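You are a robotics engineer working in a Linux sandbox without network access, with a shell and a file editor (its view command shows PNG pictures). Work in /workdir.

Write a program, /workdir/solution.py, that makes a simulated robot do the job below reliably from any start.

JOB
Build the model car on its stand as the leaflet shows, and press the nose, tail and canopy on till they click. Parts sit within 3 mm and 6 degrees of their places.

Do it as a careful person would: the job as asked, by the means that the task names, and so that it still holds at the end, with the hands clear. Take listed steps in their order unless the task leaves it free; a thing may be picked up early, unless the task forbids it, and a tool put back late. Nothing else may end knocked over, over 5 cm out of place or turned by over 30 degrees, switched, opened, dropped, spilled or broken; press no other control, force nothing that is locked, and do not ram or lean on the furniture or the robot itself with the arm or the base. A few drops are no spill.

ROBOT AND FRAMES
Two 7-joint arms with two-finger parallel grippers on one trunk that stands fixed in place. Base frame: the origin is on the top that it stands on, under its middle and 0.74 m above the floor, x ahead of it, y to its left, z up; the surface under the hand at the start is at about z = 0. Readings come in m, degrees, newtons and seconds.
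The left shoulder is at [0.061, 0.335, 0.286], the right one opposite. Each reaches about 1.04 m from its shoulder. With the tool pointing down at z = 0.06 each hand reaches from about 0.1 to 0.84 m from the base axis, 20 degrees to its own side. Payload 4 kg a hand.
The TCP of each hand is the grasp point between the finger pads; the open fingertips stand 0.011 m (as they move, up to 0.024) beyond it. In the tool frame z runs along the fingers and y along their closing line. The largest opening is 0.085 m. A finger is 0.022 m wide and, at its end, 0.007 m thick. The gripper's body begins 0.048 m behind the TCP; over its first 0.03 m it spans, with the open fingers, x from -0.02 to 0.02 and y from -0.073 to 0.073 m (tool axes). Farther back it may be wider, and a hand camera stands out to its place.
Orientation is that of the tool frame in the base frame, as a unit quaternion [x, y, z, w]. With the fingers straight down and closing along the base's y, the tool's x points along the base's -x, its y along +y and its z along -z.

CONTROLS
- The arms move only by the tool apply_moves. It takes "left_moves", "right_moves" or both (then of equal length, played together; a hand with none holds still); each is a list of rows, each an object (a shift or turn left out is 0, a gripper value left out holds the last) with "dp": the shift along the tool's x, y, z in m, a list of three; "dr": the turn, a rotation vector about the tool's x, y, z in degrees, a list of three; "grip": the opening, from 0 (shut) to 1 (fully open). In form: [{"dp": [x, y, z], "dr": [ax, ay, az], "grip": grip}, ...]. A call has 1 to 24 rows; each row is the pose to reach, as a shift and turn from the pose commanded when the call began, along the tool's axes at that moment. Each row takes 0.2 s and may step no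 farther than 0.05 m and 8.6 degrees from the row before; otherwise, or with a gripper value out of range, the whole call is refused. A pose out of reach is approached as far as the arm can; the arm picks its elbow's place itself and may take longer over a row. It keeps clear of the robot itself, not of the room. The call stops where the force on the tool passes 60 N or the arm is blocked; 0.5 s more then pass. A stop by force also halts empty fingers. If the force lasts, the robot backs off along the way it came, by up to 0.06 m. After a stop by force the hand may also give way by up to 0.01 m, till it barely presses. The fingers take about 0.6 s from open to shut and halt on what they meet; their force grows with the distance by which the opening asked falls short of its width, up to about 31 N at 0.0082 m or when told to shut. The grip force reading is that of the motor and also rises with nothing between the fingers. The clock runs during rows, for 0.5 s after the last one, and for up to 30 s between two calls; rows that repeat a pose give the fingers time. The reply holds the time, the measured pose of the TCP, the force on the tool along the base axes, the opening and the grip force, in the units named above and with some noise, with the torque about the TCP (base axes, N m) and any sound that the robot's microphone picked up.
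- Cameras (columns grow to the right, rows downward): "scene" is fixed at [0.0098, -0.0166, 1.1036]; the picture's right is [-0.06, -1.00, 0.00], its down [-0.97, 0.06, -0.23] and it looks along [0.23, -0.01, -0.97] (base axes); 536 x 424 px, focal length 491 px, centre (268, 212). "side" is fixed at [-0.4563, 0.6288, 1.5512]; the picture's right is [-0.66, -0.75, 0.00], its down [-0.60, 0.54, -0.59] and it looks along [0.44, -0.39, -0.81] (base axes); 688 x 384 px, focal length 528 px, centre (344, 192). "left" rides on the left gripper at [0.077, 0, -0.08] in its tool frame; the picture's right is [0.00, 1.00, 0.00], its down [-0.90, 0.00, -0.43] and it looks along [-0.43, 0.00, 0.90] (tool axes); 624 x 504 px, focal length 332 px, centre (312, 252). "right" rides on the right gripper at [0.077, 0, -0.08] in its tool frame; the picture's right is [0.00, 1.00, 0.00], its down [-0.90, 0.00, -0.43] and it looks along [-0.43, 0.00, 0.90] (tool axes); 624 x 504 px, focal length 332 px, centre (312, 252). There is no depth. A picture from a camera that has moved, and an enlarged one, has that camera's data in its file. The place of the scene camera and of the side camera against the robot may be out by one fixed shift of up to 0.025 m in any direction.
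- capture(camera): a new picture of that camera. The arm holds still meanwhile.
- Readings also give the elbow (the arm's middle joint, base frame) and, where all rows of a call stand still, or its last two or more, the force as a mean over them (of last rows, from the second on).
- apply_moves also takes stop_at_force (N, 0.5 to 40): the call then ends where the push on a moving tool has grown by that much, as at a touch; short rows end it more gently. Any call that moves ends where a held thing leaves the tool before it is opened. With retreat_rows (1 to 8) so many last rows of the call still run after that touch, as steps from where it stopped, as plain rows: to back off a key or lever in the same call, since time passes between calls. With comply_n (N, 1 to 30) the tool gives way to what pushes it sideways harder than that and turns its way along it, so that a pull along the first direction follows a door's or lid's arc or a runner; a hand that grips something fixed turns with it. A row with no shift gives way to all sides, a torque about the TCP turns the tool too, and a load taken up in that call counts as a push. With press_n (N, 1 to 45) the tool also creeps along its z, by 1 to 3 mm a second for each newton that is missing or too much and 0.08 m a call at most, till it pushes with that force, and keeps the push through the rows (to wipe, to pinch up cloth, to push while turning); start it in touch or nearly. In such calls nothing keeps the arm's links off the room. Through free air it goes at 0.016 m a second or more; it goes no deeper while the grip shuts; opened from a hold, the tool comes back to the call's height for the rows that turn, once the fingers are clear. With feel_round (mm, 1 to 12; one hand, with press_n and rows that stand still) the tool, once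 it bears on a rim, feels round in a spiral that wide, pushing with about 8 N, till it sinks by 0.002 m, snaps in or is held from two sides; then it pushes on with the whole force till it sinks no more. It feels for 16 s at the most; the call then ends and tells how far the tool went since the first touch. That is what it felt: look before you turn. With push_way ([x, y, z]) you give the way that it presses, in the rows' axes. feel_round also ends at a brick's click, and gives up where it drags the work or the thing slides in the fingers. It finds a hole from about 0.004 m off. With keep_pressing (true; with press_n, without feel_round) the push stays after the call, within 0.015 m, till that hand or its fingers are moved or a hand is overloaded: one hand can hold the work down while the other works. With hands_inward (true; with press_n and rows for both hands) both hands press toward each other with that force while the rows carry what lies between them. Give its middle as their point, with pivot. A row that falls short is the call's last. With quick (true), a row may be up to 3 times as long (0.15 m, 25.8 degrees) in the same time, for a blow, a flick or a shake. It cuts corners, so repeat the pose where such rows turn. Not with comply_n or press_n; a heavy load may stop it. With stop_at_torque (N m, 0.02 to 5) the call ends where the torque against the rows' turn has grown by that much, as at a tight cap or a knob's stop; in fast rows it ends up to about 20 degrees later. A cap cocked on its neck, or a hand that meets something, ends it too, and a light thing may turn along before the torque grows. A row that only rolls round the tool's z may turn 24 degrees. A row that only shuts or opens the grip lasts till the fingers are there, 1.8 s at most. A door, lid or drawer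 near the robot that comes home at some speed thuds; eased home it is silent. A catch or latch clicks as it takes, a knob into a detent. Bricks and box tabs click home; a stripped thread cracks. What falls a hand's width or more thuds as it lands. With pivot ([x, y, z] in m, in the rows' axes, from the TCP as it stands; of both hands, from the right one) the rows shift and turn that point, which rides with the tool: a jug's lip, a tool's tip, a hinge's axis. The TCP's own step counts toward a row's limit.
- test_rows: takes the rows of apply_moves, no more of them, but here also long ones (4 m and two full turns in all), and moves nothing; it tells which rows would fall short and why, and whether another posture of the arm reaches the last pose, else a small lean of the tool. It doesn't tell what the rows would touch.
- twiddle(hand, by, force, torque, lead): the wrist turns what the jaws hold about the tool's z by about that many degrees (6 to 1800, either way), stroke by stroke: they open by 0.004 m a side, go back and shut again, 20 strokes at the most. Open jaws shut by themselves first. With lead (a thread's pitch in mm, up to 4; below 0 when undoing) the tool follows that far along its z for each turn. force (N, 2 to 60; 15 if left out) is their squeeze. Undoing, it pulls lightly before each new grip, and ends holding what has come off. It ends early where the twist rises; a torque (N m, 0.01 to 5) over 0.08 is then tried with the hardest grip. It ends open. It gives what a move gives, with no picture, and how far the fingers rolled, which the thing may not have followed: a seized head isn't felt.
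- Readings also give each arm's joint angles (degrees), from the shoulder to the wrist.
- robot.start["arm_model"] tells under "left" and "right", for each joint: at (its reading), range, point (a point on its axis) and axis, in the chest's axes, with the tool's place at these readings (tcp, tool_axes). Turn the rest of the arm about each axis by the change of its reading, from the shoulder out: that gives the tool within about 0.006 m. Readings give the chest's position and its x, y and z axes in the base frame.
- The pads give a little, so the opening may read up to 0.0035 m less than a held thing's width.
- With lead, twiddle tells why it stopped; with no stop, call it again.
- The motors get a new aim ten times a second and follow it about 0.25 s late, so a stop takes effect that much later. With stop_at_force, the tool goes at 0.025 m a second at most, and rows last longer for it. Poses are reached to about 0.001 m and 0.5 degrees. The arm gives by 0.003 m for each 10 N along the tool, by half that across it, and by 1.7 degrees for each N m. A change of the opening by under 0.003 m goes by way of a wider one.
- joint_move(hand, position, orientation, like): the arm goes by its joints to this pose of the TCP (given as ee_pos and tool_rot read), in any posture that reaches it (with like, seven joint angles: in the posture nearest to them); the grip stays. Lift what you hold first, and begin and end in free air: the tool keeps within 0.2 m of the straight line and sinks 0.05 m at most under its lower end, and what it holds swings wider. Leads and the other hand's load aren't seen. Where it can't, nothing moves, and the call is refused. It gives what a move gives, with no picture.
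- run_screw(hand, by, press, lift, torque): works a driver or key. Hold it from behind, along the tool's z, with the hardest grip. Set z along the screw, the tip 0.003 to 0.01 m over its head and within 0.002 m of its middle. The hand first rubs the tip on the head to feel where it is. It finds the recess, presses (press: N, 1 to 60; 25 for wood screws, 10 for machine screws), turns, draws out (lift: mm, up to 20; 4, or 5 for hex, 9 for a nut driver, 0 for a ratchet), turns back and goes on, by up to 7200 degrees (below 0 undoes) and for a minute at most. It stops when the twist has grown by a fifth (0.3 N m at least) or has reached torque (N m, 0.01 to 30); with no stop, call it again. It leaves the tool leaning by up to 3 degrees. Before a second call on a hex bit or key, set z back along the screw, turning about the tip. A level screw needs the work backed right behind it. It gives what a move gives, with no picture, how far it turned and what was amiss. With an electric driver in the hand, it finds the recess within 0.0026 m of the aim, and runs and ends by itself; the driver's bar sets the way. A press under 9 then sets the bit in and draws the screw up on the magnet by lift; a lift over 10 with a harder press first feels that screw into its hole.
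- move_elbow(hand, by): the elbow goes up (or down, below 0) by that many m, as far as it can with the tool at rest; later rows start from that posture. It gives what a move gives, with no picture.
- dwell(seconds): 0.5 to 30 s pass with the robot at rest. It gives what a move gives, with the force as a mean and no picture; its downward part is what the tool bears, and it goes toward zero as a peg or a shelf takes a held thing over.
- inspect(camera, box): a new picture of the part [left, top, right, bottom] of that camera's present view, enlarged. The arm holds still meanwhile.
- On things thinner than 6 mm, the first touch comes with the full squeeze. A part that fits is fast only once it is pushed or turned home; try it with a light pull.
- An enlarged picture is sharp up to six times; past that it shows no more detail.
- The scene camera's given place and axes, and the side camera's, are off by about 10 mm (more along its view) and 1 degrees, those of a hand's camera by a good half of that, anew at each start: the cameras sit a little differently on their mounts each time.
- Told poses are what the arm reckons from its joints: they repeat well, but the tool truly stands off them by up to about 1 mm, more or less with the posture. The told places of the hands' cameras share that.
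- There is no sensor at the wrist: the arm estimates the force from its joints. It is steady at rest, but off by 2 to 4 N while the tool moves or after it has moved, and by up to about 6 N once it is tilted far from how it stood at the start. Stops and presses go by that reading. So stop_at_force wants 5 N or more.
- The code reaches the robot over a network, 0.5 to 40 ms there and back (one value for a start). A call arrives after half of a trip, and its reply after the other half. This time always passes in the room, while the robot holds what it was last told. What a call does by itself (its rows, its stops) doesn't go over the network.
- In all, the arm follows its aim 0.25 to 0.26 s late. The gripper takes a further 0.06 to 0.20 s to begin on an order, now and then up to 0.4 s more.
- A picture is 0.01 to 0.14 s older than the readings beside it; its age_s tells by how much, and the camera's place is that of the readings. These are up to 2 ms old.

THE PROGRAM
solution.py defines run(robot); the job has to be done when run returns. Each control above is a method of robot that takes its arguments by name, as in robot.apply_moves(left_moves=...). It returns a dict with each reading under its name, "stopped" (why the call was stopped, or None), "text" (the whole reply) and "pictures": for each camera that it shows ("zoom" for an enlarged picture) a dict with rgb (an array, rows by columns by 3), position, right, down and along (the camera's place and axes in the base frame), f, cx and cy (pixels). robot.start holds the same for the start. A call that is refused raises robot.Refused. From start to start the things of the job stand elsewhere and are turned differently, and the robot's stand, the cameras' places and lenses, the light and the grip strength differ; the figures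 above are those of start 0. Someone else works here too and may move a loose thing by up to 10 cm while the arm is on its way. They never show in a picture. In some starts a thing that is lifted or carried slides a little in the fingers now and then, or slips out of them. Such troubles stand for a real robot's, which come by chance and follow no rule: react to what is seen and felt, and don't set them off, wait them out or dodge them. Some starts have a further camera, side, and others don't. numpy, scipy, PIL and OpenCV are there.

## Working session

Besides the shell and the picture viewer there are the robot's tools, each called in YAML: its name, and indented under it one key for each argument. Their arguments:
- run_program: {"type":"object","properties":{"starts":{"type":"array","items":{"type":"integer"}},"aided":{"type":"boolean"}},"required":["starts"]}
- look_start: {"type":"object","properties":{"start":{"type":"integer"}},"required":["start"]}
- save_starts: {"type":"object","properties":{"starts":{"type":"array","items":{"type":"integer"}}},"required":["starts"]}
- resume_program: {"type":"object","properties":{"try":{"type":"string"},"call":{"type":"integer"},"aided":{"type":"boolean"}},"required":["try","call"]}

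Start 0 reads:
time_s: 0.0
left_ee_pos: [0.4395, 0.136, 0.3159]
left_tool_rot: [-0.001, 1.0, 0.0, 0.0]
left_force: [0.0, 0.0, 0.0]
left_ft_torque: [0.0, 0.0, 0.0]
left_width: 0.0851
left_finger_force: 0.1
left_joint angles: [8.8, 18.3, -25.3, 84.7, 7.9, 78.7, 145.4]
left_elbow: [0.1887, 0.316, 0.686]
right_ee_pos: [0.4734, -0.2672, 0.3044]
right_tool_rot: [0.0, 1.0, 0.0, 0.0]
right_force: [0.0, 0.0, 0.0]
right_ft_torque: [0.0, 0.0, 0.0]
right_width: 0.0851
right_finger_force: 0.0
right_joint angles: [-36.1, 32.6, -74.2, 87.1, 31.5, 84.0, 141.0]
right_elbow: [0.2342, -0.4692, 0.6431]
chest position: [-0.0003, 0.0001, 0.2859]
chest axes: [[1.0, 0.0004, 0.0], [-0.0004, 1.0, 0.0], [0.0, 0.0, 1.0]]
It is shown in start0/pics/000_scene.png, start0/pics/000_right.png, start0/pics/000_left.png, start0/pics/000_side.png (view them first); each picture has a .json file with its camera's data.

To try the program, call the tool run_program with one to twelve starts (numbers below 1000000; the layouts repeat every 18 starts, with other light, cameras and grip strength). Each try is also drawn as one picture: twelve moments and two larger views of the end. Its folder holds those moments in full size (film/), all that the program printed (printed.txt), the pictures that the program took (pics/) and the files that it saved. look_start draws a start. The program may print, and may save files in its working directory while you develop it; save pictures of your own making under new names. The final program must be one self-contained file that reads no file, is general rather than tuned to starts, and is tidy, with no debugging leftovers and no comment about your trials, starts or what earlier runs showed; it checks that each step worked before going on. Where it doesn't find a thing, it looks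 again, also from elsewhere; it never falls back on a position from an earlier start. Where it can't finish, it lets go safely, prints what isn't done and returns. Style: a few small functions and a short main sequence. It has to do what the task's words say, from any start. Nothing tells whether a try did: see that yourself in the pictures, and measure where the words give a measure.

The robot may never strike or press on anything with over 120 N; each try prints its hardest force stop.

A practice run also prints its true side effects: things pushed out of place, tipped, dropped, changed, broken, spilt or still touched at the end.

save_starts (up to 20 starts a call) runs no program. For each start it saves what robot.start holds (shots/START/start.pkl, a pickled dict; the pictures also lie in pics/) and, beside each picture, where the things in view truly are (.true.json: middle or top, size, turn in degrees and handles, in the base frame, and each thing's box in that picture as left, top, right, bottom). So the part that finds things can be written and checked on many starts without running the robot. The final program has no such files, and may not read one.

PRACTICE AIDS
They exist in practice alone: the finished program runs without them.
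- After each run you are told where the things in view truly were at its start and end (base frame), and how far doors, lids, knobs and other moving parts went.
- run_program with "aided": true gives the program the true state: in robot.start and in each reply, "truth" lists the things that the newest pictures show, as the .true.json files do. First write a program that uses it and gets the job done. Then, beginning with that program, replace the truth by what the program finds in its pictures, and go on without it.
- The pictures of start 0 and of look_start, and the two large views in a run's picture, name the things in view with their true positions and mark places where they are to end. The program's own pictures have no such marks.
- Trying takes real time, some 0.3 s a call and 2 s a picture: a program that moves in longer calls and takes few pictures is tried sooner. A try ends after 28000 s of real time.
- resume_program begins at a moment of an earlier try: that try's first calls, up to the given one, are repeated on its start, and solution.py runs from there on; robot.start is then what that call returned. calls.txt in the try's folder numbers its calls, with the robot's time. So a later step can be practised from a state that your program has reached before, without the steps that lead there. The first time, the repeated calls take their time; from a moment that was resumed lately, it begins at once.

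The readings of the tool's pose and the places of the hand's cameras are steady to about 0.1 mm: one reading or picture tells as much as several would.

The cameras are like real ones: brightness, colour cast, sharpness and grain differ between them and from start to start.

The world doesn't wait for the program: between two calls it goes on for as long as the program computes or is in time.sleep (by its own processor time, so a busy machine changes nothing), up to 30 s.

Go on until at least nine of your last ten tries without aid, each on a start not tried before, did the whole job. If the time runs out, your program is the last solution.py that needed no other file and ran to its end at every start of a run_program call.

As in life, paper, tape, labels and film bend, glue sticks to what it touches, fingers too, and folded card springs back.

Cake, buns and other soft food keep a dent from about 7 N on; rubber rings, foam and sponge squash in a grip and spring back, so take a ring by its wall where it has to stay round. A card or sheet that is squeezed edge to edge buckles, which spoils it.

```bash
cd /workdir; ls -laR . | head -50; cat start0/pics/*.json
```

```text
.:
total 16
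drwxr-xr-x  4 agent agent 4096 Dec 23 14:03 .
drwxr-xr-x 22 root  root  4096 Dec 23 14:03 ..
drwxr-xr-x  2 agent agent 4096 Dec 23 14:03 pics
drwxr-xr-x  3 agent agent 4096 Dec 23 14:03 start0

./pics:
total 8
drwxr-xr-x 2 agent agent 4096 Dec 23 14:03 .
drwxr-xr-x 4 agent agent 4096 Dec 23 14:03 ..

./start0:
total 12
drwxr-xr-x 3 agent agent 4096 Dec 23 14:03 .
drwxr-xr-x 4 agent agent 4096 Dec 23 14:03 ..
drwxr-xr-x 2 agent agent 4096 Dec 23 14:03 pics

./start0/pics:
total 1596
drwxr-xr-x 2 agent agent   4096 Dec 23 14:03 .
drwxr-xr-x 3 agent agent   4096 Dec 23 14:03 ..
-rw-r--r-- 1 agent agent    196 Jan  1  1970 000_left.json
-rw-r--r-- 1 agent agent 432490 Jan  1  1970 000_left.png
-rw-r--r-- 1 agent agent    191 Jan  1  1970 000_right.json
-rw-r--r-- 1 agent agent 456947 Jan  1  1970 000_right.png
-rw-r--r-- 1 agent agent    200 Jan  1  1970 000_scene.json
-rw-r--r-- 1 agent agent 363595 Jan  1  1970 000_scene.png
-rw-r--r-- 1 agent agent    200 Jan  1  1970 000_side.json
-rw-r--r-- 1 agent agent 350587 Jan  1  1970 000_side.png
{"position": [0.3621, 0.1366, 0.3955], "right": [-0.0024, 1.0, -0.0005], "down": [0.9033, 0.0023, 0.4291], "along": [0.4291, 0.0005, -0.9033], "f": 332.5, "cx": 312.0, "cy": 252.0, "age_s": 0.046}{"position": [0.3957, -0.267, 0.3846], "right": [-0.0016, 1.0, -0.0007], "down": [0.903, 0.0017, 0.4298], "along": [0.4298, 0.0, -0.903], "f": 332.5, "cx": 312.0, "cy": 252.0, "age_s": 0.028}{"position": [0.0098, -0.0166, 1.1036], "right": [-0.0621, -0.9981, 0.0], "down": [-0.9708, 0.0604, -0.2323], "along": [0.2319, -0.0144, -0.9726], "f": 491.1, "cx": 268.0, "cy": 212.0, "age_s": 0.093}{"position": [-0.4563, 0.6288, 1.5512], "right": [-0.6646, -0.7472, 0.0], "down": [-0.6035, 0.5368, -0.5896], "along": [0.4406, -0.3918, -0.8077], "f": 527.5, "cx":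 344.0, "cy": 192.0, "age_s": 0.054}
```

View /workdir/start0/pics/000_scene.png

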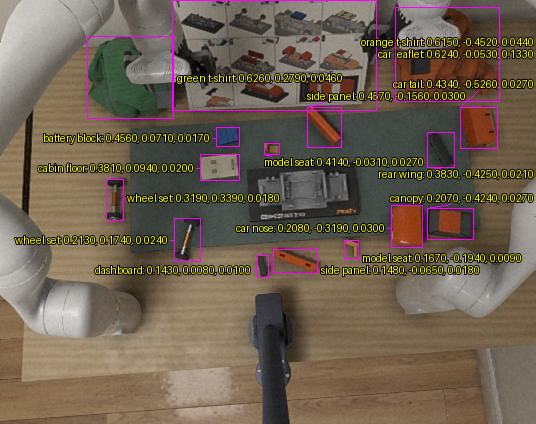

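View /workdir/start0/pics/000_right.png

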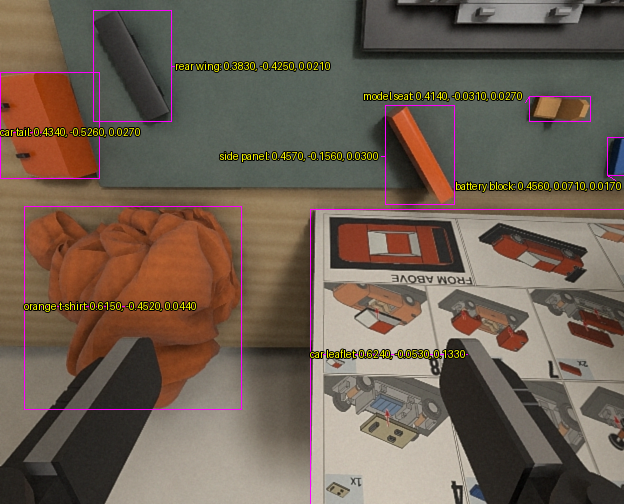

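View /workdir/start0/pics/000_left.png

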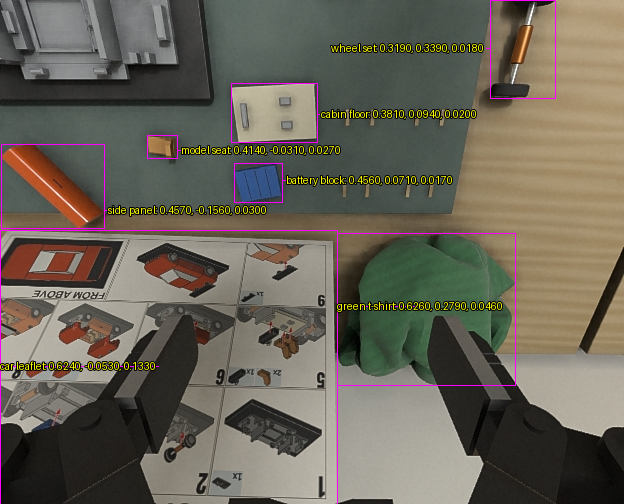

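View /workdir/start0/pics/000_side.png

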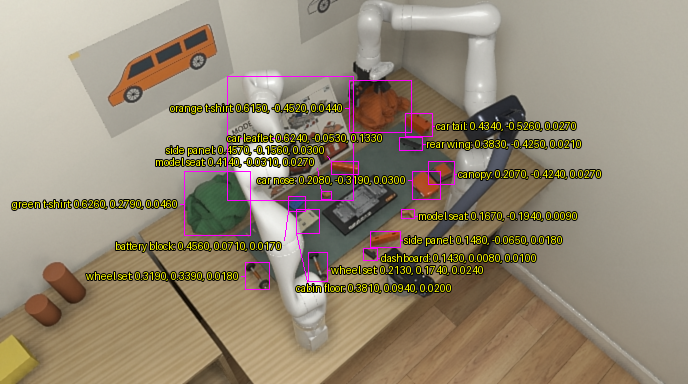

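save_starts:
  starts: [0,1,2,3,4,5,6,7,8,9,10,11,12,13,14,15,16,17]

```text
shots/0: start.pkl, pics/000_scene.true.json, pics/000_right.true.json, pics/000_left.true.json, pics/000_side.true.json
shots/1: start.pkl, pics/000_scene.true.json, pics/000_right.true.json, pics/000_left.true.json, pics/000_side.true.json
shots/2: start.pkl, pics/000_scene.true.json, pics/000_right.true.json, pics/000_left.true.json, pics/000_side.true.json
shots/3: start.pkl, pics/000_scene.true.json, pics/000_right.true.json, pics/000_left.true.json, pics/000_side.true.json
shots/4: start.pkl, pics/000_scene.true.json, pics/000_right.true.json, pics/000_left.true.json, pics/000_side.true.json
shots/5: start.pkl, pics/000_scene.true.json, pics/000_right.true.json, pics/000_left.true.json, pics/000_side.true.json
shots/6: start.pkl, pics/000_scene.true.json, pics/000_right.true.json, pics/000_left.true.json, pics/000_side.true.json
shots/7: start.pkl, pics/000_scene.true.json, pics/000_right.true.json, pics/000_left.true.json, pics/000_side.true.json
shots/8: start.pkl, pics/000_scene.true.json, pics/000_right.true.json, pics/000_left.true.json, pics/000_side.true.json
shots/9: start.pkl, pics/000_scene.true.json, pics/000_right.true.json, pics/000_left.true.json, pics/000_side.true.json
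shots/10: start.pkl, pics/000_scene.true.json, pics/000_right.true.json, pics/000_left.true.json, pics/000_side.true.json
shots/11: start.pkl, pics/000_scene.true.json, pics/000_right.true.json, pics/000_left.true.json, pics/000_side.true.json
shots/12: start.pkl, pics/000_scene.true.json, pics/000_right.true.json, pics/000_left.true.json, pics/000_side.true.json
shots/13: start.pkl, pics/000_scene.true.json, pics/000_right.true.json, pics/000_left.true.json, pics/000_side.true.json
shots/14: start.pkl, pics/000_scene.true.json, pics/000_right.true.json, pics/000_left.true.json, pics/000_side.true.json
shots/15: start.pkl, pics/000_scene.true.json, pics/000_right.true.json, pics/000_left.true.json, pics/000_side.true.json
shots/16: start.pkl, pics/000_scene.true.json, pics/000_right.true.json, pics/000_left.true.json, pics/000_side.true.json
shots/17: start.pkl, pics/000_scene.true.json, pics/000_right.true.json, pics/000_left.true.json, pics/000_side.true.json
```

```bash
cd /workdir; nproc; free -g; python3 -c "import sys, numpy, scipy, cv2, PIL; print(sys.version, numpy.__version__, scipy.__version__, cv2.__version__, PIL.__version__)"; pip list 2>/dev/null
```

```text
2
               total        used        free      shared  buff/cache   available
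Mem:               3           0           3           0           0           3
Swap:              0           0           0
3.13.15 (main, Aug  5 2026, 12:25:43) [GCC 15.3.0] 2.3.5 1.16.1 4.12.0 12.3.0
```

```bash
cd /workdir; ls shots/0/pics; cat shots/0/pics/000_scene.true.json; python3 -c "
import pickle
d=pickle.load(open('shots/0/start.pkl','rb'))
for k,v in d.items():
    if k!='pictures': print(k, v)
for k,v in d['pictures'].items(): print(k, {a:(b.shape if a=='rgb' else b) for a,b in v.items()})
"; which gcc cc g++ clang; python3 -c "import pkgutil; print([m.name for m in pkgutil.iter_modules() if 'site-packages' in str(m.module_finder)])"
```

```text
000_left.json
000_left.png
000_left.true.json
000_right.json
000_right.png
000_right.true.json
000_scene.json
000_scene.png
000_scene.true.json
000_side.json
000_side.png
000_side.true.json
{"time_s": 0.0, "things": [{"name": "wheel set", "centre": [0.213, 0.174, 0.024], "size": [0.035, 0.091, 0.035], "yaw": 70.0, "tilt": 9, "foot_top_z": [0.0, 0.048], "box": [174, 218, 200, 261]}, {"name": "model seat", "centre": [0.414, -0.031, 0.027], "size": [0.033, 0.018, 0.03], "yaw": -96.0, "tilt": 0, "foot_top_z": [0.012, 0.042], "box": [264, 143, 279, 154]}, {"name": "side panel", "centre": [0.457, -0.156, 0.03], "size": [0.099, 0.016, 0.035], "yaw": -144.0, "tilt": 0, "foot_top_z": [0.012, 0.047], "box": [307, 107, 341, 147]}, {"name": "wheel set", "centre": [0.319, 0.339, 0.018], "size": [0.035, 0.091, 0.035], "yaw": 87.0, "tilt": 0, "foot_top_z": [0.0, 0.035], "box": [106, 179, 123, 220]}, {"name": "model seat", "centre": [0.167, -0.194, 0.009], "size": [0.033, 0.018, 0.03], "yaw": 66.0, "tilt": 90, "foot_top_z": [0.0, 0.018], "box": [344, 240, 358, 258]}, {"name": "side panel", "centre": [0.148, -0.065, 0.018], "size":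 [0.099, 0.016, 0.035], "yaw": -115.0, "tilt": 180, "foot_top_z": [0.0, 0.035], "box": [273, 249, 317, 273]}, {"name": "battery block", "centre": [0.456, 0.071, 0.017], "size": [0.048, 0.036, 0.01], "yaw": 100.0, "tilt": 0, "foot_top_z": [0.012, 0.022], "box": [216, 127, 239, 146]}, {"name": "cabin floor", "centre": [0.381, 0.094, 0.02], "size": [0.086, 0.054, 0.015], "yaw": -87.0, "tilt": 0, "foot_top_z": [0.012, 0.027], "box": [200, 154, 239, 180]}, {"name": "dashboard", "centre": [0.143, 0.008, 0.01], "size": [0.018, 0.048, 0.02], "yaw": 99.0, "tilt": 0, "foot_top_z": [0.0, 0.02], "box": [257, 255, 268, 277]}, {"name": "rear wing", "centre": [0.383, -0.425, 0.021], "size": [0.024, 0.084, 0.018], "yaw": 111.0, "tilt": 0, "foot_top_z": [0.012, 0.03], "box": [427, 132, 454, 167]}, {"name": "car nose", "centre": [0.208, -0.319, 0.03], "size": [0.058, 0.092, 0.035], "yaw": 84.0, "tilt": 0, "foot_top_z": [0.012, 0.047], "box": [391, 205, 422, 247]}, {"name": "car tail", "centre": [0.434, -0.526, 0.027], "size": [0.058, 0.092, 0.041], "yaw": 94.0, "tilt": 13, "foot_top_z": [0.0, 0.053], "box": [460, 107, 497, 148]}, {"name": "canopy", "centre": [0.207, -0.424, 0.027], "size": [0.099, 0.059, 0.03], "yaw": -101.0, "tilt": 0, "foot_top_z": [0.012, 0.042], "box": [427, 208, 473, 239]}, {"name": "car leaflet", "centre": [0.624, -0.053, 0.133], "size": [0.42, 0.193, 0.265], "yaw": -92.0, "tilt": 0, "foot_top_z": [0.0, 0.265], "box": [172, 0, 376, 110]}, {"name": "orange t-shirt", "centre": [0.615, -0.452, 0.044], "corners": [[0.525, -0.381, 0.003], [0.55, -0.6, 0.007], [0.7, -0.553, 0.002], [0.678, -0.376, 0.061]], "top_z": 0.144, "own_corners": [[0.521, -0.46, 0.003], [0.626, -0.433, 0.002], [0.534, -0.581, 0.012], [0.546, -0.392, 0.001]], "lies_open": 0.12, "neck": [0.725, -0.484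, 0.004], "box": [395, 7, 499, 101]}, {"name": "green t-shirt", "centre": [0.626, 0.279, 0.046], "corners": [[0.539, 0.194, 0.068], [0.721, 0.177, 0.015], [0.707, 0.374, 0.005], [0.581, 0.396, 0.01]], "top_z": 0.141, "own_corners": [[0.725, 0.237, 0.002], [0.693, 0.255, 0.002], [0.723, 0.319, 0.031], [0.722, 0.305, 0.004]], "lies_open": 0.13, "neck": [0.568, 0.301, 0.079], "box": [87, 36, 173, 118]}]}stopped None
text time_s: 0.0
left_ee_pos: [0.4395, 0.136, 0.3159]
left_tool_rot: [-0.001, 1.0, 0.0, 0.0]
left_force: [0.0, 0.0, 0.0]
left_ft_torque: [0.0, 0.0, 0.0]
left_width: 0.0851
left_finger_force: 0.1
left_joint angles: [8.8, 18.3, -25.3, 84.7, 7.9, 78.7, 145.4]
left_elbow: [0.1887, 0.316, 0.686]
right_ee_pos: [0.4734, -0.2672, 0.3044]
right_tool_rot: [0.0, 1.0, 0.0, 0.0]
right_force: [0.0, 0.0, 0.0]
right_ft_torque: [0.0, 0.0, 0.0]
right_width: 0.0851
right_finger_force: 0.0
right_joint angles: [-36.1, 32.6, -74.2, 87.1, 31.5, 84.0, 141.0]
right_elbow: [0.2342, -0.4692, 0.6431]
chest position: [-0.0003, 0.0001, 0.2859]
chest axes: [[1.0, 0.0004, 0.0], [-0.0004, 1.0, 0.0], [0.0, 0.0, 1.0]]
time_s 0.0
left_ee_pos [0.4395, 0.136, 0.3159]
left_tool_rot [-0.001, 1.0, 0.0, 0.0]
left_force [0.0, 0.0, 0.0]
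left_ft_torque [0.0, 0.0, 0.0]
left_width 0.0851
left_finger_force 0.1
left_joint angles [8.8, 18.3, -25.3, 84.7, 7.9, 78.7, 145.4]
left_elbow [0.1887, 0.316, 0.686]
right_ee_pos [0.4734, -0.2672, 0.3044]
right_tool_rot [0.0, 1.0, 0.0, 0.0]
right_force [0.0, 0.0, 0.0]
right_ft_torque [0.0, 0.0, 0.0]
right_width 0.0851
right_finger_force 0.0
right_joint angles [-36.1, 32.6, -74.2, 87.1, 31.5, 84.0, 141.0]
right_elbow [0.2342, -0.4692, 0.6431]
chest position [-0.0003, 0.0001, 0.2859]
chest axes [[1.0, 0.0004, 0.0], [-0.0004, 1.0, 0.0], [0.0, 0.0, 1.0]]
arm_model {'left': {'at': [8.84, 18.34, -25.28, 84.67, 7.87, 78.75, 145.43], 'range': [[-175.0, 175.0], [-126.0, 126.0], [-175.0, 175.0], [2.0, 145.0], [-175.0, 175.0], [-117.0, 117.0], [-175.0, 175.0]], 'point': [[0.06, 0.33, -0.1283], [0.0608, 0.3353, 0.0], [0.1272, 0.3314, 0.1997], [0.1892, 0.316, 0.4003], [0.3541, 0.1948, 0.3605], [0.4396, 0.1358, 0.3398], [0.4395, 0.1356, 0.1724]], 'axis': [[0.0, 0.0, -1.0], [0.1537, 0.9881, 0.0], [0.3108, -0.0484, 0.9492], [0.5395, 0.8312, -0.1343], [0.808, -0.5559, -0.1951], [0.5668, 0.8238, -0.0001], [0.0, -0.0001, -1.0]], 'slides': [False, False, False, False, False, False, False], 'tcp': [0.4395, 0.1356, 0.0303], 'tool_axes': [[-1.0, -0.0008, 0.0], [-0.0008, 1.0, -0.0001], [0.0, -0.0001, -1.0]]}, 'right': {'at': [-36.09, 32.65, -74.19, 87.09, 31.5, 84.0, 141.01], 'range': [[-175.0, 175.0], [-126.0, 126.0], [-175.0, 175.0], [2.0, 145.0], [-175.0, 175.0], [-117.0, 117.0], [-175.0, 175.0]], 'point': [[0.06, -0.33, -0.1283], [0.0568, -0.3343, 0.0], [0.1448, -0.4063, 0.1772], [0.2333, -0.4688, 0.3576], [0.3914, -0.3339, 0.3393], [0.4732, -0.2675, 0.3282], [0.4732, -0.2674, 0.1608]], 'axis': [[0.0, 0.0, 1.0], [0.5891, 0.8081, 0.0], [-0.4359, 0.3178, -0.842], [-0.4943, 0.6973, 0.5191], [-0.7733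, -0.6255, 0.104], [-0.629, 0.7774, -0.0007], [-0.0008, 0.0003, 1.0]], 'slides': [False, False, False, False, False, False, False], 'tcp': [0.4733, -0.2675, 0.0187], 'tool_axes': [[-1.0, 0.0003, -0.0008], [0.0003, 1.0, -0.0003], [0.0008, -0.0003, -1.0]]}}
scene {'position': array([ 0.0098, -0.0166,  1.1036]), 'right': array([-0.0621, -0.9981,  0.    ]), 'down': array([-0.9708,  0.0604, -0.2323]), 'along': array([ 0.2319, -0.0144, -0.9726]), 'f': 491.1, 'cx': 268.0, 'cy': 212.0, 'age_s': 0.093, 'rgb': (424, 536, 3)}
right {'position': array([ 0.3957, -0.267 ,  0.3846]), 'right': array([-1.6e-03,  1.0e+00, -7.0e-04]), 'down': array([0.903 , 0.0017, 0.4298]), 'along': array([ 0.4298,  0.    , -0.903 ]), 'f': 332.5, 'cx': 312.0, 'cy': 252.0, 'age_s': 0.028, 'rgb': (504, 624, 3)}
left {'position': array([0.3621, 0.1366, 0.3955]), 'right': array([-2.4e-03,  1.0e+00, -5.0e-04]), 'down': array([0.9033, 0.0023, 0.4291]), 'along': array([ 4.291e-01,  5.000e-04, -9.033e-01]), 'f': 332.5, 'cx': 312.0, 'cy': 252.0, 'age_s': 0.046, 'rgb': (504, 624, 3)}
side {'position': array([-0.4563,  0.6288,  1.5512]), 'right': array([-0.6646, -0.7472,  0.    ]), 'down': array([-0.6035,  0.5368, -0.5896]), 'along': array([ 0.4406, -0.3918, -0.8077]), 'f': 527.5, 'cx': 344.0, 'cy': 192.0, 'age_s': 0.054, 'rgb': (384, 688, 3)}
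['OpenGL', 'PIL', 'absl', 'etils', 'fsspec', 'glfw', 'importlib_resources', 'mujoco', 'numpy', 'scipy', 'typing_extensions', 'zipp']which: no gcc in (/usr/local/sbin:/usr/local/bin:/usr/sbin:/usr/bin:/sbin:/bin)
which: no cc in (/usr/local/sbin:/usr/local/bin:/usr/sbin:/usr/bin:/sbin:/bin)
which: no g++ in (/usr/local/sbin:/usr/local/bin:/usr/sbin:/usr/bin:/sbin:/bin)
which: no clang in (/usr/local/sbin:/usr/local/bin:/usr/sbin:/usr/bin:/sbin:/bin)
```

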